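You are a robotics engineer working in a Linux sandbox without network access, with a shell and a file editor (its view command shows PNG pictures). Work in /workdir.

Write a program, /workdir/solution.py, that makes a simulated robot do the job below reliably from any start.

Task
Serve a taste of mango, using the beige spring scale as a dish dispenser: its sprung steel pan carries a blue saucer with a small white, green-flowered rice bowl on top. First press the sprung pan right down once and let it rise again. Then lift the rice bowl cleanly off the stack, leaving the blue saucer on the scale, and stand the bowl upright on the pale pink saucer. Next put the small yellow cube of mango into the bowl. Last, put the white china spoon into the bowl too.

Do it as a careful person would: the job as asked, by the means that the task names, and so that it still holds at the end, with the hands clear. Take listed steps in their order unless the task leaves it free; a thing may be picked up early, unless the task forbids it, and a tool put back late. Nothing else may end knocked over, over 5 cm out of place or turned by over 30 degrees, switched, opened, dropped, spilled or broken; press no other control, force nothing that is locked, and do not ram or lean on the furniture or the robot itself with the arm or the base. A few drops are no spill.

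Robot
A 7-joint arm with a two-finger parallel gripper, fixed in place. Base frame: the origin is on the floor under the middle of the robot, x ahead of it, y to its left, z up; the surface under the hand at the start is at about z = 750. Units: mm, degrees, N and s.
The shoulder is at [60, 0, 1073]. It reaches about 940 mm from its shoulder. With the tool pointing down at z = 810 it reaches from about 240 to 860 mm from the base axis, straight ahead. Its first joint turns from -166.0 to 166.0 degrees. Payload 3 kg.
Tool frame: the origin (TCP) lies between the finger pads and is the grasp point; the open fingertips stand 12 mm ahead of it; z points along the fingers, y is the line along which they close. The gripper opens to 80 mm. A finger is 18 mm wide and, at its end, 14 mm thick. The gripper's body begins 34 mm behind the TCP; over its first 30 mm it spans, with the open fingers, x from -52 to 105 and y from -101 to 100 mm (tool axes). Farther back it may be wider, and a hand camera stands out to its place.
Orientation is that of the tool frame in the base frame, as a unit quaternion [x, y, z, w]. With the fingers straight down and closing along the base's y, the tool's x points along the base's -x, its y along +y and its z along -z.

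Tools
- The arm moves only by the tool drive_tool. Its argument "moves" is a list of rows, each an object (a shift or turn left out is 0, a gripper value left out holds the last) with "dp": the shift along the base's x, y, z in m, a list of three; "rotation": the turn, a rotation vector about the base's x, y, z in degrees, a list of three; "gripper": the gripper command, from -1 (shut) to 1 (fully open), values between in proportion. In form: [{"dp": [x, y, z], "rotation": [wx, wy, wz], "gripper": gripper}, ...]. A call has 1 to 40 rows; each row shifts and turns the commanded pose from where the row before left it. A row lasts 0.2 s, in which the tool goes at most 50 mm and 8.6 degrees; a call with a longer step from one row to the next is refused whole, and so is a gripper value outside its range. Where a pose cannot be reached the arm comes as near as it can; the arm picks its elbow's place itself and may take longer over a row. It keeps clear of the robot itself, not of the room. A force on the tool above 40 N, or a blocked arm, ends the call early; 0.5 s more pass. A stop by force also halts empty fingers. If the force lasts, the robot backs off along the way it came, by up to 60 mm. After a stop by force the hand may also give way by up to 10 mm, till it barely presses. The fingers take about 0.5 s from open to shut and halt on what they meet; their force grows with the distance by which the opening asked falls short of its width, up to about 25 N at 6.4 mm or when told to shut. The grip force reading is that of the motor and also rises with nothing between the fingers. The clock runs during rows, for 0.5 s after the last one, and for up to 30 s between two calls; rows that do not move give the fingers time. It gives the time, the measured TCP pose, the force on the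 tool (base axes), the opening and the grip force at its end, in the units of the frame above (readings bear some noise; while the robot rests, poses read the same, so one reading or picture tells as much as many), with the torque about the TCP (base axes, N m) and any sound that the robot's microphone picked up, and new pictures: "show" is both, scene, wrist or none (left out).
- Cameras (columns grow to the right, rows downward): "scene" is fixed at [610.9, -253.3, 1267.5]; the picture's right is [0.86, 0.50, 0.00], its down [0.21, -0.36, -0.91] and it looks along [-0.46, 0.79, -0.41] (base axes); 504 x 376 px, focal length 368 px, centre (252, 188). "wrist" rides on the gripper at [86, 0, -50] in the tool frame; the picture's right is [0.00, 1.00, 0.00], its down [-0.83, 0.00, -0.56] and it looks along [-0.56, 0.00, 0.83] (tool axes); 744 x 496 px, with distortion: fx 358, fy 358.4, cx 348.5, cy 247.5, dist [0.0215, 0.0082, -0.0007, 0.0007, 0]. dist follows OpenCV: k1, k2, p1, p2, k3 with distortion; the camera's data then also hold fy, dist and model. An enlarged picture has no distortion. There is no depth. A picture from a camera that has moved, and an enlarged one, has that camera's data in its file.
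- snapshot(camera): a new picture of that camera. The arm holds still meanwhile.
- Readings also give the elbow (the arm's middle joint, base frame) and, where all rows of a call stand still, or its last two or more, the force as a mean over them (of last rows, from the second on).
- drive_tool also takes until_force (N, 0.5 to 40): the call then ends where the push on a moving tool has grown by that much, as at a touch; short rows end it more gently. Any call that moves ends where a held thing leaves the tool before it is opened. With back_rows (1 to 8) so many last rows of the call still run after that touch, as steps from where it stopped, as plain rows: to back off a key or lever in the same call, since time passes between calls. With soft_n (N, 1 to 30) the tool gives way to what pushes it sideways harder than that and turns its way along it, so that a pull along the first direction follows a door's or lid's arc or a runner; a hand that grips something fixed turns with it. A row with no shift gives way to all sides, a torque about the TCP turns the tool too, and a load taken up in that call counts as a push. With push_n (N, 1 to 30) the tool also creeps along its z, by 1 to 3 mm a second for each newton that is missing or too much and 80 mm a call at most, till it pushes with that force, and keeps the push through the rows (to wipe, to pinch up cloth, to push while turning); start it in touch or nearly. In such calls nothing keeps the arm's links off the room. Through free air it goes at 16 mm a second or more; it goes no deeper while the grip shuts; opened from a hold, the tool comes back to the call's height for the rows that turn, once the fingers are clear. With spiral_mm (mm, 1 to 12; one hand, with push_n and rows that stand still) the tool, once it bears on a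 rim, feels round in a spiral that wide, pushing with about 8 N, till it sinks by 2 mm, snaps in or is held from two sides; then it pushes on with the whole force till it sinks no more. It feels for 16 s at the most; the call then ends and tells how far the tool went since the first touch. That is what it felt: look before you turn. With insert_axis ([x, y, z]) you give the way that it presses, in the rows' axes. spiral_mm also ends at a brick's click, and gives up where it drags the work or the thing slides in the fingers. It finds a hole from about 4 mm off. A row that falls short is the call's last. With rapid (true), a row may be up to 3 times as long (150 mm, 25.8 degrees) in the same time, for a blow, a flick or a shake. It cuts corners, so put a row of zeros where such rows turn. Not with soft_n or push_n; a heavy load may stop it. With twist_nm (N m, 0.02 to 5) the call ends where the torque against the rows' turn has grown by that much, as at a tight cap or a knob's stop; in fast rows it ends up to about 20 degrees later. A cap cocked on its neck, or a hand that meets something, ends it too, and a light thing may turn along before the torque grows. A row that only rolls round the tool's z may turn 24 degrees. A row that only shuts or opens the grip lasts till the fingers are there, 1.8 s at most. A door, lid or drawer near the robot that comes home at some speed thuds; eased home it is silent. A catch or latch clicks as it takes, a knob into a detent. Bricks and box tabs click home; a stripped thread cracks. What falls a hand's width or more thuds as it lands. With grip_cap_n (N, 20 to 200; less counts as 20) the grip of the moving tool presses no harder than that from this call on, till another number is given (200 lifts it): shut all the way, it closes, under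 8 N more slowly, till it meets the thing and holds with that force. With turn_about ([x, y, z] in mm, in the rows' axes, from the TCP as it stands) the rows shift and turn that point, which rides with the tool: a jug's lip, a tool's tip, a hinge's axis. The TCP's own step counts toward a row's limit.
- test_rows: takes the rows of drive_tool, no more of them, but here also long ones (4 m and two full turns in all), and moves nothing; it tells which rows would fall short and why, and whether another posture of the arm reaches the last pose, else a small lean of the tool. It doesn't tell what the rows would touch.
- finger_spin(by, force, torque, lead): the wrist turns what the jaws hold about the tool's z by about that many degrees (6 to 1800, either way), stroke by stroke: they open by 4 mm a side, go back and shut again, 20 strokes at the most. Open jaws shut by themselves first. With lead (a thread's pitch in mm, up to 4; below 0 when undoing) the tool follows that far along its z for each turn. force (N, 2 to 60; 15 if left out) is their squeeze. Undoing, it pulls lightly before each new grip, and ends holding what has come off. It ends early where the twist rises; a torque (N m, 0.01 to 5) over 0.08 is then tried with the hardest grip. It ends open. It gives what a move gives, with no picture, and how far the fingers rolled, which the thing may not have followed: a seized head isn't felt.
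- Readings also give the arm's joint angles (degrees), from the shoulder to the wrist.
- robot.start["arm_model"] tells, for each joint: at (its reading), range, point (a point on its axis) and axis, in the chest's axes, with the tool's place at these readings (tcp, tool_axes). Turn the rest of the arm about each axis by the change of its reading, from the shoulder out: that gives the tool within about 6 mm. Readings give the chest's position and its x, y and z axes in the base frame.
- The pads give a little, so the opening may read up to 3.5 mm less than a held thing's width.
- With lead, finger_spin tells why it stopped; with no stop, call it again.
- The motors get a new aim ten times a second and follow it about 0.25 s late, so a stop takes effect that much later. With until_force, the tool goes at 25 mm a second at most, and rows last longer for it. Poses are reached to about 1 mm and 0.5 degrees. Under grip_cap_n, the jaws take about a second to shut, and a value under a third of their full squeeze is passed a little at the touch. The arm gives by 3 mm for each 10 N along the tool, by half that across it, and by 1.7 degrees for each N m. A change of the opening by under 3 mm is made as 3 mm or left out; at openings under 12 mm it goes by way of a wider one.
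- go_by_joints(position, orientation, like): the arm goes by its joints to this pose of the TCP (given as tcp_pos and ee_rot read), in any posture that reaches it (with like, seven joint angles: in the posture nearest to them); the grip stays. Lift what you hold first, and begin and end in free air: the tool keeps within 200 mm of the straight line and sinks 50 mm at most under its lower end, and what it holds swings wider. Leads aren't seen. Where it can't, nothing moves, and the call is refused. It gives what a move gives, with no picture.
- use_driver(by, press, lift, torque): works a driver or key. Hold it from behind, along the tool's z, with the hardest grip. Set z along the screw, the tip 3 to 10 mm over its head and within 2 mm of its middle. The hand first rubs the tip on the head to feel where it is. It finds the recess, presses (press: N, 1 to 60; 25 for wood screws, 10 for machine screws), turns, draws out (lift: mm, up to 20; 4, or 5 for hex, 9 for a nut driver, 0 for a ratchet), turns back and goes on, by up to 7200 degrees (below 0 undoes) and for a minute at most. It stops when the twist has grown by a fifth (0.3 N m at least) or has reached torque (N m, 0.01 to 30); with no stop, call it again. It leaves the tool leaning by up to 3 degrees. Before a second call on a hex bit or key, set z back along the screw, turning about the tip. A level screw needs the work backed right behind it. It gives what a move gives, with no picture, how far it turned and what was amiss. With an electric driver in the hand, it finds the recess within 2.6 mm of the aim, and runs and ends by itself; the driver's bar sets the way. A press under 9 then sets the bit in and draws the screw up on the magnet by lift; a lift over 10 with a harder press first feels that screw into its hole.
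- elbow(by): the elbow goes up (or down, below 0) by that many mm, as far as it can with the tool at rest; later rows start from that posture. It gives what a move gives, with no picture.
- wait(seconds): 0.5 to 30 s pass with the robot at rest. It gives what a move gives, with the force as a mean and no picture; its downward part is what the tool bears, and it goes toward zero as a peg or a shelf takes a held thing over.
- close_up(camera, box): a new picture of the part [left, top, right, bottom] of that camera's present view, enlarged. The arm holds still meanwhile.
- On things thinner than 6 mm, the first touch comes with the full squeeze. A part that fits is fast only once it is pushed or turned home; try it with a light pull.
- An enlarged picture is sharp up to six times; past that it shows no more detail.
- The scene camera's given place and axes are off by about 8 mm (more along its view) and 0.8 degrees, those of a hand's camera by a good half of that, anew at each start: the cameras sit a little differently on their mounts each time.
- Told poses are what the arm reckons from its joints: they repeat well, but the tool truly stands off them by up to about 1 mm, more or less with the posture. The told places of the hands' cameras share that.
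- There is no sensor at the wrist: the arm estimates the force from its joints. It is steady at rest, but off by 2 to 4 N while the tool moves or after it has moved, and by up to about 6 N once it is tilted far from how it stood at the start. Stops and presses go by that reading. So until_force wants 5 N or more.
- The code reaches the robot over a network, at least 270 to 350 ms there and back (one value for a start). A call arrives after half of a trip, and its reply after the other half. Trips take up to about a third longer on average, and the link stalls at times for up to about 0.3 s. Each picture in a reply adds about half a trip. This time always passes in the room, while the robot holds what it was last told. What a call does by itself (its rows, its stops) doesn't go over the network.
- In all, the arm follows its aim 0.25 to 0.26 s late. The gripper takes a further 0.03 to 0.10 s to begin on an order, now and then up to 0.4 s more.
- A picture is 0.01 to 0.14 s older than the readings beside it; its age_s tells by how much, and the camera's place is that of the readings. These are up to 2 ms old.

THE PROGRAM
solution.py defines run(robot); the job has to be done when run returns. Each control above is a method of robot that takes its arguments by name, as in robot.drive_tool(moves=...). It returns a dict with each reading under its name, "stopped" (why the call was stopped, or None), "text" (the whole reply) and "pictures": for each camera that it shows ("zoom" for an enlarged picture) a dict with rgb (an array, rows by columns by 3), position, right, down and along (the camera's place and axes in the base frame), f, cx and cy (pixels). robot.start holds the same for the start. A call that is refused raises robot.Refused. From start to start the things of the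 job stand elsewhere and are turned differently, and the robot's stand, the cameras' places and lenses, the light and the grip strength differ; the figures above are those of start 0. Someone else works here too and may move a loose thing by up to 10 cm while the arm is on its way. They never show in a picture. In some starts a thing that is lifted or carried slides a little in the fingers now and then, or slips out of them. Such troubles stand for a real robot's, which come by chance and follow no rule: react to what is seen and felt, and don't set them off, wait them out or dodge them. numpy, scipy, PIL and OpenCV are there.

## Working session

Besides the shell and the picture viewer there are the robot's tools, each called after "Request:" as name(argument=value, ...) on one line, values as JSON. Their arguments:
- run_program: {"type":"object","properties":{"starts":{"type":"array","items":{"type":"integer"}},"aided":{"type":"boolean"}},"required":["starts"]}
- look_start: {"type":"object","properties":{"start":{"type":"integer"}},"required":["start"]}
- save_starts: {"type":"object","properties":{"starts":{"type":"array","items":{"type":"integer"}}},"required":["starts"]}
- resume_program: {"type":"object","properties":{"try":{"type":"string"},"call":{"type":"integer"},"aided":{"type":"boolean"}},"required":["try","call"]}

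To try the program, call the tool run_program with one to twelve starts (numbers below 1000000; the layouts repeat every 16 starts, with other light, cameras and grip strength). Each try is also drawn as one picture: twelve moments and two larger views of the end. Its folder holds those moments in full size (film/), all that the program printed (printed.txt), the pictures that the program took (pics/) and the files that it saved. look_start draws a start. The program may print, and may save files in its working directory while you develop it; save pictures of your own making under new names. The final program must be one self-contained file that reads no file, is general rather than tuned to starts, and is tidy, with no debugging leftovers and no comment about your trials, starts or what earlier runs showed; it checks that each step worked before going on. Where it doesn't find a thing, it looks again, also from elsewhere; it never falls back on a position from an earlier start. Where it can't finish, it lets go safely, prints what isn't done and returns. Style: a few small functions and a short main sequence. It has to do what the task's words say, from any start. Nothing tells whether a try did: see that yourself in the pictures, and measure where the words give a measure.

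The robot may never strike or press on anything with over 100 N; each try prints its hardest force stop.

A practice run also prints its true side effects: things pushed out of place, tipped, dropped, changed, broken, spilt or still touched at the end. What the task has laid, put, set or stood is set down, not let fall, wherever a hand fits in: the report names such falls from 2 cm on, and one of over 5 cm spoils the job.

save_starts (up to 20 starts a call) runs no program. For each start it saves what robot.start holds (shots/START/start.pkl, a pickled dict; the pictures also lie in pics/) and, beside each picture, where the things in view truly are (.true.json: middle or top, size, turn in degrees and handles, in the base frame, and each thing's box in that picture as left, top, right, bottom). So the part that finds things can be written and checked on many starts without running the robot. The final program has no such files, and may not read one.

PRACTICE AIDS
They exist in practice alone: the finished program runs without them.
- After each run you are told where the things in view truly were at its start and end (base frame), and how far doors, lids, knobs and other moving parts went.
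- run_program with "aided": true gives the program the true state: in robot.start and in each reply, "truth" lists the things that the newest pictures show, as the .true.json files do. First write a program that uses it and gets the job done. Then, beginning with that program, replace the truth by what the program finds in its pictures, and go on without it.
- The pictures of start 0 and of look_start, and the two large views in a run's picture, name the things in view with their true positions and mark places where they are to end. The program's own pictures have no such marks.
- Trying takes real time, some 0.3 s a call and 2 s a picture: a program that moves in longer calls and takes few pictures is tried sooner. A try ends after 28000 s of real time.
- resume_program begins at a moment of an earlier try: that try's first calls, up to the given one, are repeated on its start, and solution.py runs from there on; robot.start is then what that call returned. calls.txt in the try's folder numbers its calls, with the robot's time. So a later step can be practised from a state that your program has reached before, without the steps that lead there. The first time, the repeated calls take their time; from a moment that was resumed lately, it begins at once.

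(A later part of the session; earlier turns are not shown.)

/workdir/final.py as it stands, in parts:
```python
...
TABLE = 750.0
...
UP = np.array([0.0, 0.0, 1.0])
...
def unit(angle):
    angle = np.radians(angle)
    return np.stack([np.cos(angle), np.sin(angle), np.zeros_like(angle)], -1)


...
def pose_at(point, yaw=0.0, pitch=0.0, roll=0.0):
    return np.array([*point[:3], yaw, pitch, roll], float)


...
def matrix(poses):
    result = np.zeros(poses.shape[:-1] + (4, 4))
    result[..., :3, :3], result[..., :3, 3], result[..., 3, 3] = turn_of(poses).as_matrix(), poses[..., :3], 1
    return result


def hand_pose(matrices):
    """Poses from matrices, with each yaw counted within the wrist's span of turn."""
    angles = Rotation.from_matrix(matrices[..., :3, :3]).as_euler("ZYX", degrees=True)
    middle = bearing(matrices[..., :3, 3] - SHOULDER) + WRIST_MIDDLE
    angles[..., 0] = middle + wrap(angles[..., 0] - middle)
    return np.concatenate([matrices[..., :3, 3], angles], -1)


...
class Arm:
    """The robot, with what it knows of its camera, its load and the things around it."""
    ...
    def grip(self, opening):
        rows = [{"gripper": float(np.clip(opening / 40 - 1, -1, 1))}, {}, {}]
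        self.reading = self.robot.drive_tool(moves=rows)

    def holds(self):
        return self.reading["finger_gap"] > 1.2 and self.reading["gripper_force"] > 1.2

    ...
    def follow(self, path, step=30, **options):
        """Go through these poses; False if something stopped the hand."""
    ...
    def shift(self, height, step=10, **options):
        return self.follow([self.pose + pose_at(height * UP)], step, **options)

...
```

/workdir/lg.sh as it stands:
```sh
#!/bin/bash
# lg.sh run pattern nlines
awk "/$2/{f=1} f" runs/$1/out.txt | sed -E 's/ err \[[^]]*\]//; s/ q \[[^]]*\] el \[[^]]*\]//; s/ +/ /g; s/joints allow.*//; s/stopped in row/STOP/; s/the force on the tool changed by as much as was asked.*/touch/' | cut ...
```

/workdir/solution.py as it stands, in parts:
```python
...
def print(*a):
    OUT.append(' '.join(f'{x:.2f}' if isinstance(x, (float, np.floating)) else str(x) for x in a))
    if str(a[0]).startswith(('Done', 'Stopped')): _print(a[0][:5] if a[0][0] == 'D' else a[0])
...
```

```bash
cd /workdir; ./lg.sh 012_start3 "is_served mango" 200 | grep -v "search bowl\|choose\|line_up" | cut -c1-170 | head -80; echo; ./lg.sh 012_start2 "is_served mango" 16
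```

```text
== is_served mango: True
grip 22.0: 21.8 0.0
t184.2 go(8) [213.1 530.8 838. 5.7 10. 0. ] F [-0.6, 0.5, 1.4] gap 21.8 0.0 
look #14
 search spoon 130: [157.1 525.6 750. 185.8] 0.84; [132.5 524.9 750. 184.4] 0.33
t187.8 go(1) [212.8 531.2 838. 5.8 10. 0. ] F [-0.7, 0.5, 1.5] gap 21.8 0.1 
t191.7 go(1) [199.8 529.9 764.1 5.8 10. 0. ] F [1.0, -1.1, 1.5] gap 21.8 0.0 
grip 0.0: 0.0 16.2
grip 22.0: 22.1 0.1
t197.5 go(1) [212.8 531.2 838. 5.8 10. 0. ] F [0.7, -0.9, 1.4] gap 22.1 0.1 
== pick spoon: False
grip 22.0: 22.1 0.1
t200.5 go(1) [212.8 531.2 838. 5.8 10. 0. ] F [-1.1, -0.6, 0.7] gap 22.1 0.0 
look #15
 search spoon 130: [198.7 590. 750. 187.4] 0.77; [282. 581.7 750. 217.5] 0.26
t204.2 go(1) [241.4 595.5 838. 7.4 0. 0. ] F [-0.3, -0.8, 0.8] gap 22.1 0.0 
look #16
 search spoon 130: [198.6 589.4 750. 187. ] 0.84; [183.7 586.4 750. 187.8] 0.38
t207.9 go(1) [241.2 594.6 838. 7. 0. 0. ] F [-0.5, -0.2, 1.5] gap 22.1 0.1 
t212.0 go(1) [241.2 594.6 763. 7. 0. 0. ] F [1.0, 0.8, 0.5] gap 22.1 0.0 
grip 0.0: 7.6 20.7
t216.0 go(1) [241.2 594.6 838. 7. 0. 0. ] F [0.8, -1.1, 0.4] gap 0.0 16.2 STOP 8: the held thing left the tool; the commanded pose is now t
grip 22.0: 22.1 0.0
t219.2 go(1) [241.2 594.6 838. 7. 0. 0. ] F [1.5, -1.4, 0.7] gap 22.1 0.1 
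== pick spoon: False
grip 22.0: 22.1 0.0
t222.3 go(1) [241.2 594.6 838. 7. 0. 0. ] F [2.2, -1.3, 0.4] gap 22.1 0.1 
look #17
 search spoon 130: [209.2 590.8 750. 187.6] 0.84; [198.5 589.3 750. 187.6] 0.47
t225.8 go(1) [251.8 596.5 838. 7.6 0. 0. ] F [1.3, 1.5, 0.6] gap 22.1 0.1 
t229.8 go(1) [251.8 596.5 763. 7.6 0. 0. ] F [0.3, 0.7, 1.1] gap 22.1 0.0 
grip 0.0: 7.3 20.9
t233.1 go(1) [251.8 596.5 838. 7.6 0. 0. ] F [1.0, -2.7, 0.7] gap 0.0 16.8 STOP 5: the held thing left the tool; the commanded pose is now t
grip 22.0: 22.1 0.0
t236.7 go(1) [251.8 596.5 838. 7.6 0. 0. ] F [-0.3, -0.7, 0.6] gap 22.1 0.0 
== pick spoon: False
grip 22.0: 22.1 0.0
t239.7 go(1) [251.8 596.5 838. 7.6 0. 0. ] F [-0.3, 0.0, 0.0] gap 22.1 0.0 
look #18
 search spoon 130: [211.9 592.6 750. 187.4] 0.85; [189.8 589.2 750. 187.8] 0.34
t243.1 go(1) [254.5 598.1 838. 7.4 0. 0. ] F [0.2, -1.1, 1.1] gap 22.1 0.0 
t247.0 go(1) [254.5 598.1 763. 7.4 0. 0. ] F [2.2, 0.6, 0.7] gap 22.1 0.0 
grip 0.0: 7.3 20.7
t251.7 go(1) [254.5 598.1 838. 7.4 0. 0. ] F [1.2, -0.5, -0.1] gap 0.0 16.7 STOP 10: the held thing left the tool; the commanded pose is now 
grip 22.0: 22.1 0.1
t254.5 go(1) [254.5 598.1 838. 7.4 0. 0. ] F [0.9, -0.1, 0.0] gap 22.1 0.2 
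== pick spoon: False
grip 22.0: 22.1 0.1
t257.6 go(1) [254.5 598.1 838. 7.4 0. 0. ] F [1.5, 0.4, 0.1] gap 22.1 0.1 
look #19
 search spoon 130: [235. 595. 750. 186.] 0.86; [214. 593.8 750. 185.3] 0.31
t261.4 go(1) [252.3 596.9 835.7 6. -20. 0. ] F [1.1, 0.3, 0.1] gap 22.1 0.0 
look #20
 search spoon 130: [235.6 595. 750. 185.8] 0.80; [211.7 593.5 750. 185.2] 0.39
t264.7 go(1) [252.8 596.8 835.7 5.8 -20. 0. ] F [-0.4, 0.9, -1.7] gap 22.1 0.0 
t268.6 go(1) [278.4 599.4 765.2 5.8 -20. 0. ] F [-0.1, 0.2, -1.3] gap 22.1 0.0 
grip 0.0: 7.6 20.7
t273.1 go(1) [252.8 596.8 835.7 5.8 -20. 0. ] F [0.3, -0.5, -0.5] gap 7.6 21.4 
== pick spoon: True
t277.3 go(1) [456.3 337.9 862.8 12.3 -40. -0.1] F [-0.1, 1.4, -0.3] gap 7.6 20.6 
look #21
t283.4 go(1) [358.1 317.4 973. 11.9 -39.9 -0. ] F [-0.1, 0.4, -0.2] gap 7.3 20.5 
look #22
== located bowl [433.5 333. 754. 0. 0. 0. ]
t288.0 go(1) [457. 338.2 862.8 12.3 -40. -0.1] F [0.3, 1.8, -0.9] gap 7.3 20.4 
look #23
held [ 1. 0. 0. 0. -9. 0.] 0.51 7.27
t291.6 go(1) [458.3 338.4 862.8 12.3 -40. -0.1] F [-0.1, 0.7, -1.5] gap 7.3 21.9 
t294.1 go(1) [458.3 338.4 826.8 12.3 -40. -0.1] F [1.2, 1.6, 0.1] gap 7.3 20.9 
t296.4 go(1) [458.3 338.4 809.8 12.3 -40. -0.1] F [0.1, 0.9, -1.5] gap 7.3 21.0 STOP 7: touch
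grip 19.3: 19.5 0.1
t300.7 go(1) [458.1 338.4 893.5 12.3 -40.1 0. ] F [-1.0, 0.2, -1.0] gap 19.5 0.0 
== put spoon: True
t303.4 go(1) [473.9 341.6 900. 12. 5. -0. ] F [0.9, -1.2, 0.7] gap 19.5 0.1 
look #24
spoon served [-4.8 -0.9 -4.7 1.1 1.8 5.4] 0.92
== is_served spoon: True
Done: the bowl stands on the pink saucer with the mango and the spoon in it.
t307.5 go(1) [ 292.8 380.3 1190. 26.4 10. 0. ] F [0.8, -0.9, 0.2] gap 19.5 0.0 

== is_served mango: True
grip 22.0: 22.3 0.0
choose [ 21.5 531.6 764.1 170.7 10. 0. ] gap [51.3]
t180.1 go(1) [ 8.6 533.8 838. 170.7 10. 0. ] F [0.7, 1.1, -0.6] gap 22.3 0.0 
look #14
 search spoon 130: [ 63.1 524.6 750. 350.7] 0.82; [-57.8 615.8 750. 323.1] 0.23
choose [ 20.6 531.6 764.1 170.7 10. 0. ] gap [51.3]
t183.8 go(1) [ 7.8 533.7 838. 170.7 10. 0. ] F [0.4, 1.1, -0.8] gap 22.3 0.0 
t187.7 go(1) [ 20.6 531.6 764.1 170.7 10. 0. ] F [-0.2, 0.0, -0.5] gap 22.3 0.0 
grip 0.0: 0.0 14.0
grip 22.0: 22.0 0.1
t193.6 go(1) [ 7.8 533.7 838. 170.7 10. 0. ] F [0.5, 0.9, -1.7] gap 22.0 0.1 
== pick spoon: False
grip 22.0: 22.0 0.1
choose [ 20.6 531.6 764.1 170.7 10. 0. ] gap [51.3]
t196.7 go(1) [ 7.8 533.7 838. 170.7 10. 0. ] F [0.6, 1.1, -1.6] gap 22.0 0.1 
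```

View /workdir/runs/012_start3/film.png

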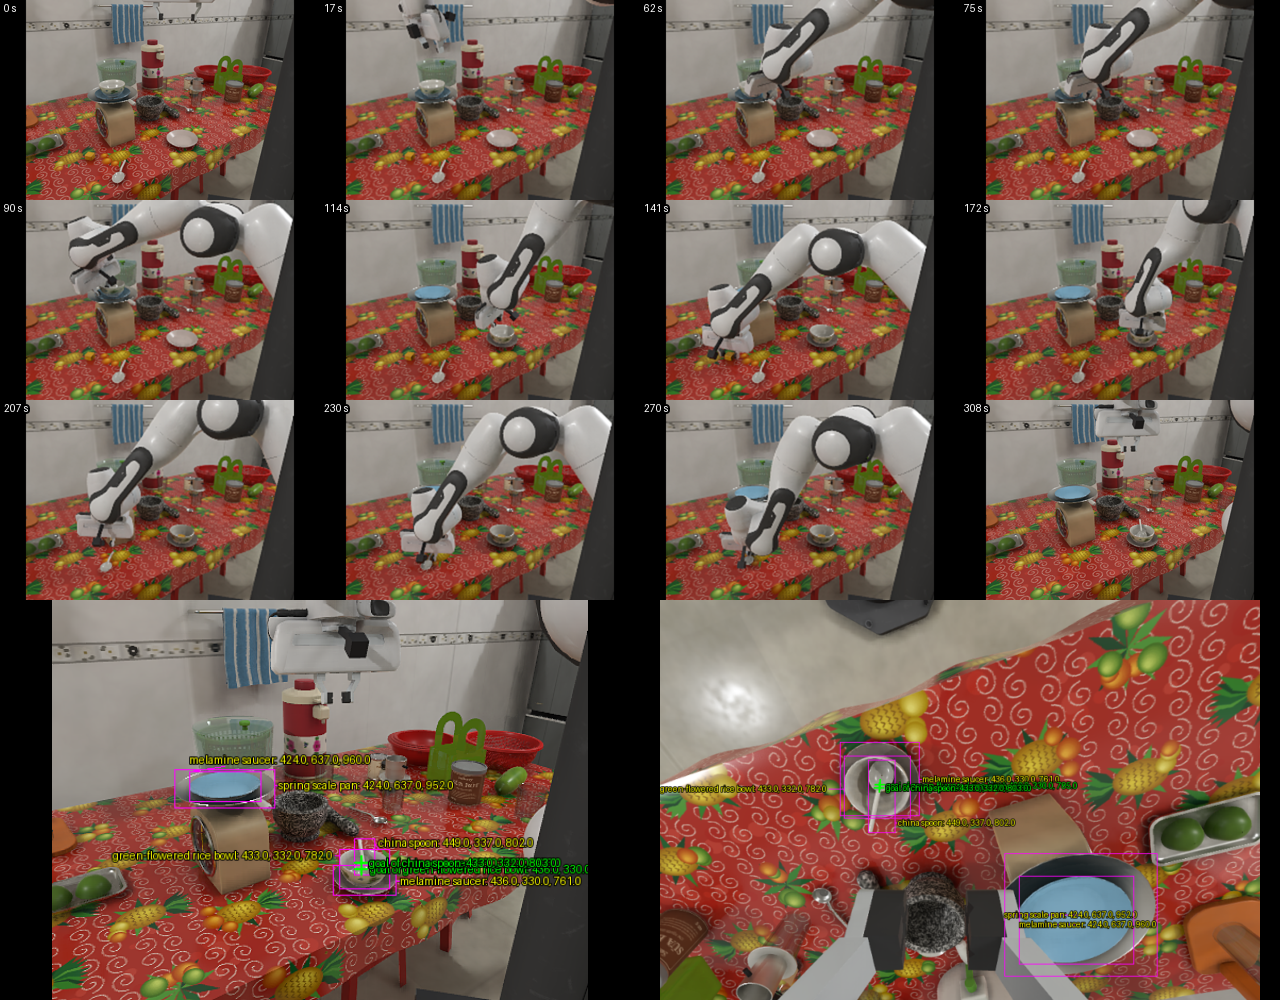

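```bash
cd /workdir; grep -A12 "pick spoon: True" runs/012_start2/out.txt | grep held; grep -h "^grip 0.0" runs/012_start14/out.txt runs/010_start1/out.txt | tr '\n' ' '; cat > exp_slip2.py <<'E'

np.set_printoptions(precision=0, suppress=True, linewidth=200)
def spoon(r):
    T = r["truth"]; T = T["things"] if isinstance(T, dict) else T
    t = [t for t in T if "china" in t["name"]]; return t[0] if t else None
def run(robot):
    arm = Arm(robot); t = spoon(robot.start); arm.grip(22)
    for along in (43, 43, 38, 38, 43, 38):
        place = pose_at([*t["centre"][:2], TABLE], t["yaw"]); place[:3] += 36 * unit(t["yaw"])
        goal = hand_pose(matrix(place) @ matrix(pose_at([-along, 0, 13], 180)))
        arm.follow([goal + pose_at(75 * UP)]); arm.follow([goal], 5, until_force=7); arm.grip(0)
        line = f"{along} g{arm.reading['finger_gap']}:"; last = None
        for k in range(9):
            if k: arm.shift(8, 8)
            t = spoon(robot.snapshot(camera="wrist"))
            now = np.r_[np.linalg.solve(matrix(arm.pose), [*t["centre"], 1])[[0, 2]], t["tilt"]]
            if last is None or abs(now - last).max() > 1.9: line += f" k{k}{now}g{arm.reading['finger_gap']}"; last = now
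            if not arm.holds(): break
        if arm.holds(): arm.follow([goal], 5, until_force=6)
        arm.grip(22); arm.shift(75); t = spoon(robot.snapshot(camera="wrist")); print(line)
E
cat final.py exp_slip2.py > solution.py
```

```text
held [  0.   0.   0.   0. -12.   0.] 0.46 9.35
held [ 1.  0.  0.  0. -6.  0.] 0.48 5.28
grip 0.0: 0.0 27.2 grip 0.0: 5.6 36.1 grip 0.0: 7.2 35.9 grip 0.0: 0.0 19.9 grip 0.0: 5.5 26.9 grip 0.0: 7.2 26.7 
```

Request:
run_program(starts=[3,2], aided=true)

```text
start 3: the program ran to its end; ended at 164 s after 132 calls; force stops 0; side effects: none; picture: runs/013_start3/film.png
truly, at the start (base frame, mm): spring scale pan middle [424.0, 636.0, 951.0], slid to 2.2 (shut 0.0, open 22.0); green-flowered rice bowl middle [424.0, 636.0, 979.0], turned -135.0 degrees; melamine saucer middle [436.0, 330.0, 761.0], turned -112.0 degrees; mango piece middle [244.0, 675.0, 762.0], turned 85.0 degrees; china spoon middle [193.0, 528.0, 757.0], turned -174.0 degrees; melamine saucer middle [424.0, 636.0, 958.0], turned -135.0 degrees
truly, at the end (base frame, mm): spring scale pan middle [424.0, 636.0, 951.0], slid to 2.2 (shut 0.0, open 22.0); melamine saucer middle [436.0, 330.0, 761.0], turned -112.0 degrees; mango piece middle [244.0, 675.0, 762.0], turned 85.0 degrees; china spoon middle [194.0, 532.0, 757.0], turned -174.0 degrees; melamine saucer middle [424.0, 636.0, 958.0], turned -135.0 degrees; spring scale middle [424.0, 636.0, 833.0], turned -135.0 degrees; orange half middle [288.0, 899.0, 771.0], turned -135.0 degrees; small steel tray middle [262.0, 926.0, 757.0], turned -135.0 degrees; orange half middle [235.0, 953.0, 771.0], turned -135.0 degrees; stone mortar middle [636.0, 523.0, 798.0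], turned -135.0 degrees
truly, parts that move: spring scale pan slides from 0 (shut) to 22 (open) mm: 2.2 at the start, 2.2 to 2.2 on the way, 2.2 at the end
43 g7.6: k0[-7. -4.  0.]g7.6
43 g7.3: k0[-7. -5.  0.]g7.3
38 g7.6: k0[-3. -5.  0.]g7.6 k2[  1. -21.   0.]g7.9
38 g7.3: k0[-3. -5.  1.]g7.3
43 g7.3: k0[-7. -5.  0.]g7.3
38 g7.3: k0[-2. -6.  0.]g7.3

start 2: the program ran to its end; ended at 145 s after 112 calls; force stops 0; side effects: none; picture: runs/013_start2/film.png
truly, at the start (base frame, mm): spring scale pan middle [318.0, 601.0, 951.0], slid to 2.2 (shut 0.0, open 22.0); green-flowered rice bowl middle [318.0, 601.0, 979.0], turned -135.0 degrees; melamine saucer middle [252.0, 309.0, 761.0], turned 69.0 degrees; mango piece middle [173.0, 651.0, 762.0], turned 54.0 degrees; china spoon middle [28.0, 529.0, 757.0], turned -9.0 degrees; melamine saucer middle [318.0, 601.0, 958.0], turned -135.0 degrees
truly, at the end (base frame, mm): spring scale pan middle [318.0, 601.0, 951.0], slid to 2.2 (shut 0.0, open 22.0); green-flowered rice bowl middle [318.0, 601.0, 979.0], turned -135.0 degrees; melamine saucer middle [252.0, 309.0, 761.0], turned 69.0 degrees; mango piece middle [173.0, 651.0, 762.0], turned 54.0 degrees; china spoon middle [30.0, 489.0, 757.0], turned -12.0 degrees; melamine saucer middle [318.0, 601.0, 958.0], turned -135.0 degrees; spring scale middle [318.0, 601.0, 833.0], turned -135.0 degrees; small steel tray middle [156.0, 891.0, 757.0], turned -135.0 degrees
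truly, parts that move: spring scale pan slides from 0 (shut) to 22 (open) mm: 2.2 at the start, 2.2 to 2.2 on the way, 2.2 at the end
43 g0.0: k0[-42.  -6.   0.]g0.0
43 g7.4: k0[-7. -5.  0.]g7.4
38 g7.4: k0[-2. -5.  0.]g7.4 k2[ -0. -22.   0.]g0.0
38 g7.4: k0[-2. -5.  1.]g7.4
43 g7.4: k0[-7. -5.  0.]g7.4 k7[ 16. -62.   0.]g8.1
38 g7.4: k0[-2. -6.  0.]g7.4
```

```bash
cd /workdir; ./lg.sh 012_start12 "is_served mango" 8;  grep "located" runs/012_start12/out.txt; grep -B1 "elbow" runs/012_start12/out.txt | grep -o "^t[0-9.]* \|q \[.*el \[[^]]*\]" | paste - - ; grep -h -A3 "STOP\|stopped" runs/012_start12/out.txt | grep stopped | sed -E 's/ +/ /g' | cut -c1-130; grep -h "^press\|served" runs/012_start*/out.txt | grep -v == | tr '\n' ';' | sed -E 's/ +/ /g'; echo; ./lg.sh 012_start12 "is_served bowl" 26 | grep -v "^grip\|stack"
```

```text
== is_served mango: True
grip 22.0: 22.3 0.1
choose [174.8 780.8 767.4 114.5 10. -10. ] gap [25.4]
t185.0 go(8) [157.6 787.1 840.2 114.5 10. -10. ] F [-0.7, -0.6, 0.8] gap 22.3 0.0 
look #14
 search spoon 130: [142. 780.2 750. 309.1] 0.34; [307.6 871.1 750. 295.8] 0.33
t188.7 go(5) [ 506.7 238.5 1190. 69.2 15. 0. ] F [-0.1, -1.3, 0.7] gap 22.3 0.1 
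look #15
== located spoon [143.6 781.9 750.  291.8   0.    0. ]
t22.6 	q [74  7 17 91  8 93 44] el [  70  121 1376]
t204.1 	q [92  7 -3 91 10 93 42] el [  59  119 1377]
t108.6 go(1) [517.2 193.9 786.7 59.8 -0.1 14.9] err [-0.2 0.8 9.9] F [0.0, 0.3, -2.4] gap 5.2 22.9 q [ 29 25 -8 130 25 38 -60] el 
t244.5 go(1) [470.4 244.2 812.2 108.1 -30.2 -10. ] err [-0.1 0.3 5.3] F [-0.2, -0.7, 2.4] gap 7.1 23.4 q [-49 49 58 144 -54 10 -54
press 16.00 14.90;press 17.90 16.20;press 20.10 17.90;press 20.60 22.00;bowl served [482.8 225.7 750. 0. 0. 0. ] 0.47;mango served 0.71;spoon served [-0.2 -3. -2.2 -3.8 1.8 10.5] 0.89;press 15.40 15.70;press 17.40 17.60;press 19.10 19.60;press 20.70 22.00;press 20.80 27.40;bowl served [522. 238.4 750. 0. 0. 0. ] 0.49;mango served 0.73;spoon served [-0.1 0.6 2.8 -0.2 -0.7 -1.1] 0.96;press 16.70 15.70;press 19.00 17.40;press 20.60 18.60;press 21.50 23.60;press 21.50 29.10;bowl served [257.6 322.1 750. 0. 0. 0. ] 0.46;mango served 0.73;spoon served [ 0.8 1.2 -1. 0.2 0.9 -12.6] 0.84;press 15.60 16.80;press 17.20 18.10;press 19.10 19.60;press 20.30 22.10;press 20.30 28.20;bowl served [436.9 338.1 750. 0. 0. 0. ] 0.45;mango served 0.68;spoon served [-4.8 -0.9 -4.7 1.1 1.8 5.4] 0.92;
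== is_served bowl: True
t119.1 go(1) [ 287.5 384.4 1190. 27.2 10. 0. ] F [-0.2, -0.8, -1.2] gap 27.3 0.1 
look #10
choose [293.8 659.4 772. -9.2 -25. -0. ] gap [7.1]
t128.8 go(8) [262.5 664.5 840. -9.2 -25. -0. ] F [0.2, 0.3, 2.0] gap 48.3 0.0 
look #11
 search mango0 130: [302.4 658.3 750. 146.8] 0.69
 search mango1 130: [295.5 660.5 750. 146.8] 0.54; [279.9 667.4 750. 166.1] 0.23
 search mango2 130: [289.1 660.6 750. 145.6] 0.39; [273.3 667. 750. 174.4] 0.21
choose [296.4 659.2 772. -9.2 -25. 0. ] gap [4.6]
t132.0 go(1) [265.2 664.3 840. -9.2 -25. 0. ] F [-0.8, 0.3, -0.5] gap 48.3 0.0 
t136.2 go(1) [296.4 659.2 772. -9.2 -25. 0. ] F [0.1, -0.1, 1.8] gap 48.3 0.0 
t148.9 go(1) [265.2 664.3 840. -9.2 -25. 0. ] F [1.1, -1.0, 1.4] gap 26.2 5.4 
== pick mango: True
choose [475.4 220.2 786.2 -12. 0. 0. ] gap [44.6]
t160.9 go(8) [475.4 220.2 850.2 -12. 0. 0. ] F [-0.5, -0.9, 1.0] gap 26.2 5.6 
look #12
 search bowl 130: [478. 219.2 754. 0. ] 0.46; [418.6 127.9 754. 0. ] 0.21
```

```bash
cd /workdir && cat build.sh ed.py lg.sh && wc -l src/*.py && cat src/a_head.py src/b_vision.py
```

```text
#!/bin/bash
cd /workdir
cat src/[a-e]_*.py > final.py
if [ "$1" = final ]; then cp final.py solution.py; else cat final.py src/z_dev.py > solution.py; fi
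python3 -c "import solution"
import re
def sub(f,a,b):
    s=open(f).read(); assert s.count(a)==1,(f,a,s.count(a)); open(f,'w').write(s.replace(a,b))
def subdef(f,name,new):
    s=open(f).read(); m=re.search(r'^def '+name+r'\(.*?(?=^\S)',s+'\nX',re.S|re.M)
    body=m.group(0); tail=body[len(body.rstrip('\n')):]
    s=(s+'\nX').replace(body,new.strip('\n')+tail)[:-2]; open(f,'w').write(s)
A,B,C,D,E='src/a_head.py','src/b_vision.py','src/c_plan.py','src/d_arm.py','src/e_job.py'
#!/bin/bash
# lg.sh run pattern nlines
awk "/$2/{f=1} f" runs/$1/out.txt | sed -E 's/ err \[[^]]*\]//; s/ q \[[^]]*\] el \[[^]]*\]//; s/ +/ /g; s/joints allow.*//; s/stopped in row/STOP/; s/the force on the tool changed by as much as was asked.*/touch/' | cut -c1-${4:-190} | head -${3:-40}
   92 src/a_head.py
  215 src/b_vision.py
  115 src/c_plan.py
   87 src/d_arm.py
  352 src/e_job.py
   48 src/z_dev.py
  909 total
"""Serve a taste of mango: press the scale's pan, stand the rice bowl on the pink
saucer, then put the mango and the china spoon into it.

Lengths are in mm and angles in degrees. A pose is [x, y, z, yaw, pitch, roll]. A
thing's pose is that of its foot; the hand's is that of the TCP, with the fingers
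down and the wrist camera facing along the yaw when pitch and roll are zero.
"""
from collections import namedtuple
from itertools import combinations, product

import cv2
import numpy as np
from scipy import ndimage
from scipy.optimize import least_squares
from scipy.spatial import cKDTree
from scipy.spatial.transform import Rotation

TABLE = 750.0
SHOULDER = np.array([60.0, 0.0, 1073.0])
UP = np.array([0.0, 0.0, 1.0])
FINGERS_DOWN = Rotation.from_quat([0, 1, 0, 0])
WRIST_MIDDLE, WRIST_SPAN = 55.0, 140.0

SCALE_HALF_WIDTH, SCALE_HEIGHT = 70.0, 170.0
PAN_RADIUS, PAN_HEIGHT, PAN_TRAVEL = 105.0, 212.0, 20.0
BOWL_RADIUS, BOWL_HEIGHT, BOWL_FLOOR = 54.0, 56.0, 4.0
ON_SCALE, ON_SAUCER = TABLE + 201.0, TABLE + 4.0
MANGO_SIZE = (32.0, 28.0, 24.0)


class Unfinished(Exception):
    """A step of the job could not be done."""


# ---------------------------------------------------------------- geometry

def unit(angle):
    angle = np.radians(angle)
    return np.stack([np.cos(angle), np.sin(angle), np.zeros_like(angle)], -1)


def bearing(vector):
    return np.degrees(np.arctan2(vector[..., 1], vector[..., 0]))


def apart(a, b):
    """Horizontal distance."""
    return np.hypot(a[..., 0] - b[..., 0], a[..., 1] - b[..., 1])


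def wrap(angle):
    return (angle + 180) % 360 - 180


def pose_at(point, yaw=0.0, pitch=0.0, roll=0.0):
    return np.array([*point[:3], yaw, pitch, roll], float)


def turn_of(poses):
    return Rotation.from_euler("ZYX", poses[..., 3:], degrees=True)


def to_base(poses, points):
    """Points given in a pose's own axes, for one pose or many, in the base frame."""
    return points @ np.swapaxes(turn_of(poses).as_matrix(), -1, -2) + poses[..., None, :3]


def matrix(poses):
    result = np.zeros(poses.shape[:-1] + (4, 4))
    result[..., :3, :3], result[..., :3, 3], result[..., 3, 3] = turn_of(poses).as_matrix(), poses[..., :3], 1
    return result


def hand_pose(matrices):
    """Poses from matrices, with each yaw counted within the wrist's span of turn."""
    angles = Rotation.from_matrix(matrices[..., :3, :3]).as_euler("ZYX", degrees=True)
    middle = bearing(matrices[..., :3, 3] - SHOULDER) + WRIST_MIDDLE
    angles[..., 0] = middle + wrap(angles[..., 0] - middle)
    return np.concatenate([matrices[..., :3, 3], angles], -1)


def oval(half_length, half_width, height, count):
    return unit(np.arange(count) * 360 / count) * [half_length, half_width, 0] + height * UP


def grid(centre, reach, step):
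    """A square grid of points, level with its centre."""
    ticks = np.arange(-reach, reach + step / 2, step)
    x, y = np.meshgrid(ticks, ticks, indexing="ij")
    return np.stack([x, y, np.zeros_like(x)], -1) + centre[:3]


# ---------------------------------------------------------------- pictures

def ramp(value, zero, one):
    return np.clip((value - zero) / (one - zero), 0, 1)


class View:
    """A picture without distortion, with its camera and its colour maps."""

    def __init__(self, picture, mount=np.zeros(6)):
        self.picture, self.f = picture, picture["f"]
        self.middle = np.array([picture["cx"], picture["cy"]])
        rgb = picture["rgb"]
        if "dist" in picture:
            lens, ideal = (np.array([[self.f, 0, picture["cx"]], [0, fy, picture["cy"]], [0, 0, 1]])
                           for fy in (picture["fy"], self.f))
            maps = cv2.initUndistortRectifyMap(lens, np.array(picture["dist"]), None, ideal, rgb.shape[1::-1], cv2.CV_32FC1)
            rgb = cv2.remap(rgb, *maps, cv2.INTER_LINEAR, borderMode=cv2.BORDER_REPLICATE)
        self.rgb, self.edge_maps = rgb.astype(np.float32), {}
        self.remount(mount)
        hue, saturation, value = cv2.split(cv2.cvtColor(cv2.GaussianBlur(self.rgb, (0, 0), 0.7), cv2.COLOR_RGB2HSV))
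        self.hue, self.light = hue, np.percentile(value, 70)
        beige_or_blue = (abs(hue - 35) < 20) | (abs(hue - 203) < 35)
        self.colours = {
            "pale": ramp(saturation, 0.42, 0.27),
            "white": ramp(saturation, 0.42, 0.27) * ramp(value / self.light, 0.45, 0.75),
            "yellow": ramp(abs(hue - 40), 13, 7) * ramp(saturation, 0.45, 0.65),
            "blue": ramp(abs(hue - 203), 35, 20) * ramp(saturation, 0.12, 0.25),
            "cloth": ramp(saturation - 0.17 * beige_or_blue, 0.33, 0.43).astype(np.float32) * ramp(value / self.light, 0.1, 0.25),
        }

    def remount(self, mount):
        """Correct the camera's told place by a shift and a turn in its own axes."""
        axes = np.array([self.picture[key] for key in ("right", "down", "along")])
        self.position = self.picture["position"] + mount[:3] @ axes
        self.axes = Rotation.from_rotvec(mount[3:], degrees=True).as_matrix() @ axes

    def pixels(self, points):
        local = (points - self.position) @ self.axes.T
        return self.middle + self.f * local[..., :2] / np.maximum(local[..., 2:], 1)

    def on_table(self, pixels):
        rays = np.c_[(pixels - self.middle) / self.f, np.ones(len(pixels))] @ self.axes
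        return self.position + rays * (TABLE - self.position[2]) / rays[:, 2:]

    def sees(self, points):
        pixels = self.pixels(points)
        return ((pixels > 0) & (pixels < np.array(self.rgb.shape[1::-1]) - 1)).all(-1)

    def read(self, image, points):
        """The image's values at a two-dimensional array of points."""
        return cv2.remap(image, self.pixels(points).astype(np.float32), None, cv2.INTER_LINEAR)

    def edges(self, blur):
        """Edge strength against the local contrast, as a vector at twice the edge's angle."""
        if blur not in self.edge_maps:
            smooth = cv2.GaussianBlur(self.rgb / self.light, (0, 0), blur)
            down, across = np.gradient(smooth * blur, axis=(0, 1))
            xx, yy, xy = (across ** 2).sum(2), (down ** 2).sum(2), (across * down).sum(2)
            contrast = (xx + yy) / 2 + cv2.GaussianBlur(xx + yy, (0, 0), 2.5 * blur) + 0.02 ** 2
            self.edge_maps[blur] = np.dstack([yy - xx, -2 * xy]) / contrast[..., None]
        return self.edge_maps[blur]


def calibrate(views, area):
    """The wrist camera's mounting error, from making the views agree on the cloth."""
    pairs = []
    for a, b in combinations(views, 2):
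        first, second = (view.read(view.rgb[..., 1], area).astype(np.uint8) for view in (a, b))
        cloth = [cv2.blur(view.read(view.colours["cloth"], area), (15, 15)) > 0.6 for view in (a, b)]
        start = cv2.goodFeaturesToTrack(first, 400, 0.02, 8, mask=(cloth[0] & cloth[1]).astype(np.uint8))
        if start is None:
            continue
        end, good, _ = cv2.calcOpticalFlowPyrLK(first, second, start, None, winSize=(25, 25), maxLevel=2)
        step = area[1, 1, 0] - area[0, 0, 0]
        spots = [area[0, 0] + step * np.pad(p[good[:, 0] > 0, 0, ::-1], ((0, 0), (0, 1))) for p in (start, end)]
        pairs.append((a, b, a.pixels(spots[0]), b.pixels(spots[1])))

    def misfit(mount):
        for view in views:
            view.remount(mount)
        gaps = [(a.on_table(p) - b.on_table(q))[:, :2].ravel() for a, b, p, q in pairs]
        return np.concatenate(gaps + [mount / [8, 8, 8, 0.8, 0.8, 0.8]])

    mount = np.zeros(6)
    for tolerance in (3, 0.6):
        mount = least_squares(misfit, mount, loss="cauchy", f_scale=tolerance).x
    misfit(mount)
    return mount


# ---------------------------------------------------------------- finding things

# outline, tangents: its edges; sides: how far they drop on the camera's side;
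# core, body: points that show its colour; yaws: the turns to try; least: the lowest match;
# share: how much of it has to be in the picture for a full match.
Shape = namedtuple("Shape", "outline tangents sides colour core body yaws least share", defaults=[1.0])


def shape(lines, colour, core, body=None, yaws=(0,), sides=0.0, least=0.3):
    outline = np.vstack(lines)
    tangents = np.vstack([np.gradient(line, axis=0) for line in lines])
    tangents /= np.linalg.norm(tangents, axis=1, keepdims=True)
    return Shape(outline, tangents, sides, colour, core, core if body is None else body, np.array(yaws), least)


def cube_shape(length, width, height):
    corners = np.array([[1, 1, 0], [-1, 1, 0], [-1, -1, 0], [1, -1, 0]]) * [length / 2 - 0.4, width / 2 - 0.4, 0]
    top = (height - 2) * UP
    lines = [np.linspace(a, b, 14)[1:-1] + top for a, b in zip(corners, np.roll(corners, -1, 0))]
    body = np.vstack([oval(9, 9, height, 8), corners * 0.7 + top, top])
    return shape(lines, "yellow", oval(7, 7, height, 6), body, range(0, 180, 10), sides=height - 4, least=0.33)


def spoon_shape():
    """The origin lies under the middle of the head, and the handle runs along -x."""
    handle = np.linspace([-40, 0, 11.5], [-96, 0, 4], 12)
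    lines = [oval(26.5, 20.7, 11, 32), handle + [0, 3.8, 0], handle - [0, 3.8, 0]]
    return shape(lines, "white", oval(12, 12, 9, 6), np.vstack([oval(19, 14, 9, 10), handle]), range(0, 360, 4), least=0.66)


STACK = shape([oval(PAN_RADIUS, PAN_RADIUS, PAN_HEIGHT, 48), oval(75, 75, 217, 48)], "blue", oval(67, 67, 215, 24), least=0.17)
BOWL = shape([oval(53.7, 53.7, 55.3, 96)], "white", oval(44, 44, BOWL_HEIGHT, 16), least=0.42)
SAUCER = shape([oval(69.6, 69.6, 21, 72)], "white", oval(62, 62, 20, 24), least=0.42)
MANGO = cube_shape(*MANGO_SIZE)
SPOON = spoon_shape()

# The ways in which each thing may stand, as (shape, height of its foot).
STANCES = {
    "stack": [(STACK, TABLE)],
    "saucer": [(SAUCER, TABLE)],
    "bowl": [(BOWL, ON_SCALE), (BOWL, ON_SAUCER), (BOWL, TABLE)],
    "mango": [(MANGO, TABLE), (cube_shape(32, 24, 28), TABLE), (cube_shape(28, 24, 32), TABLE)],
    "spoon": [(SPOON, TABLE)],
}


def match(view, thing, poses, detail):
    """How well the thing shows at each pose, by its edges at this detail and by its colour."""
    points = to_base(poses, thing.outline)
    tangents = to_base(poses, thing.outline + thing.tangents) - points
    facing = (np.cross(tangents, UP) * (view.position - points)).sum(-1) > 0
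    points = points - thing.sides * facing[..., None] * UP
    u, v = np.moveaxis(view.pixels(points + tangents) - view.pixels(points), -1, 0)
    size = view.f / np.median(np.linalg.norm(poses[:, :3] - view.position, axis=1))
    edges = view.read(view.edges(max(1, round(detail * size))), points)
    along = (edges[..., 0] * (u * u - v * v) + edges[..., 1] * 2 * u * v) / (u * u + v * v + 1e-9)
    body = to_base(poses, thing.body)
    scores = along.mean(1) / np.maximum(view.sees(points).mean(1), thing.share)
    scores *= view.read(view.colours[thing.colour], body).mean(1) / np.maximum(view.sees(body).mean(1), thing.share)
    if thing.colour == "yellow":  # printed fruit is shaded, the mango is of one hue
        scores /= 1 + (view.read(view.hue, body).std(1) / 3) ** 2
    return scores


def match_many(view, thing, poses, detail):
    return np.concatenate([[]] + [match(view, thing, poses[i:i + 4000], detail) for i in range(0, len(poses), 4000)])


def refine(view, thing, pose, spread):
    """The best pose near this one, and its match; spread tells how free each part of it is."""
    random = np.random.default_rng(0)
    for narrowing in 0.78 ** np.arange(14):
        poses = np.vstack([pose, pose + random.normal(size=(120, 6)) * spread * narrowing])
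        scores = match(view, thing, poses, 1.5 if narrowing > 0.4 else 0.5)
        pose = poses[scores.argmax()]
    return pose, scores.max()


def search(view, thing, centre, reach):
    """Places for the thing, level with the centre and within reach of it, as (pose, match)."""
    spots = grid(centre, reach, 3)
    tint = view.read(view.colours[thing.colour], spots + thing.core.mean(0) * UP)
    around = cv2.blur(tint, (25, 25))
    merit = np.mean([view.read(view.colours[thing.colour], spots + point) for point in thing.core], 0)
    merit = np.where(merit > 0.25, merit - around / 2, 0).ravel()
    best = np.argsort(-merit)[:40000 // len(thing.yaws)]
    spots = spots.reshape(-1, 3)[best[merit[best] > 0]]
    poses = np.zeros((len(spots), len(thing.yaws), 6))
    poses[..., :3], poses[..., 3] = spots[:, None], thing.yaws
    poses = poses.reshape(-1, 6)
    scores = match_many(view, thing, poses, 1.5)
    found = []
    while len(found) < 4 and len(scores) and scores.max() > thing.least / 3:
        pose = poses[scores.argmax()]
        found.append(refine(view, thing, pose, [2, 2, 0, 3 * (len(thing.yaws) > 1), 0, 0]))
        scores[apart(poses, pose) < 20] = 0
    return sorted(found, key=lambda item: -item[1])


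def find(views, name, centre, reach, lenience=1.0, share=1.0):
    """The thing's pose by its best match in these views, or None."""
    found = []
    for view, (thing, level) in product(views, STANCES[name]):
        thing = thing._replace(least=thing.least * lenience, share=share)
        found += [item for item in search(view, thing, pose_at([*centre[:2], level]), reach) if item[1] > thing.least]
    return max(found, key=lambda item: item[1])[0] if found else None


def find_near(view, name, expected):
    """The same in a close view, which may cut the thing off."""
    return find([view], name, expected, 130, lenience=0.85, share=0.5)


def slid_hold(view, hand, name, hold):
    """The hand's frame in that of the held thing, corrected if the picture shows that it has slid."""
    slides = np.array([[x, 0, -drop, 0, swing, 0] for x, drop, swing in product(range(-7, 8), range(24), range(-60, 61, 3))], float)
    poses = hand_pose(matrix(hand) @ matrix(slides) @ np.linalg.inv(hold))
    thing = STANCES[name][0][0]._replace(colour="pale", share=0.3)
    scores = match_many(view, thing, poses, 1.0) - abs(slides) @ [0.01, 0, 0.003, 0, 0.004, 0]
    shift = np.linalg.norm(poses[scores.argmax(), :3] - poses[abs(slides).sum(1).argmin(), :3])
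    print("held", slides[scores.argmax()], scores.max(), shift)
    return np.linalg.inv(matrix(poses[scores.argmax()])) @ matrix(hand) if scores.max() > 0.3 and shift > 9 else hold
```

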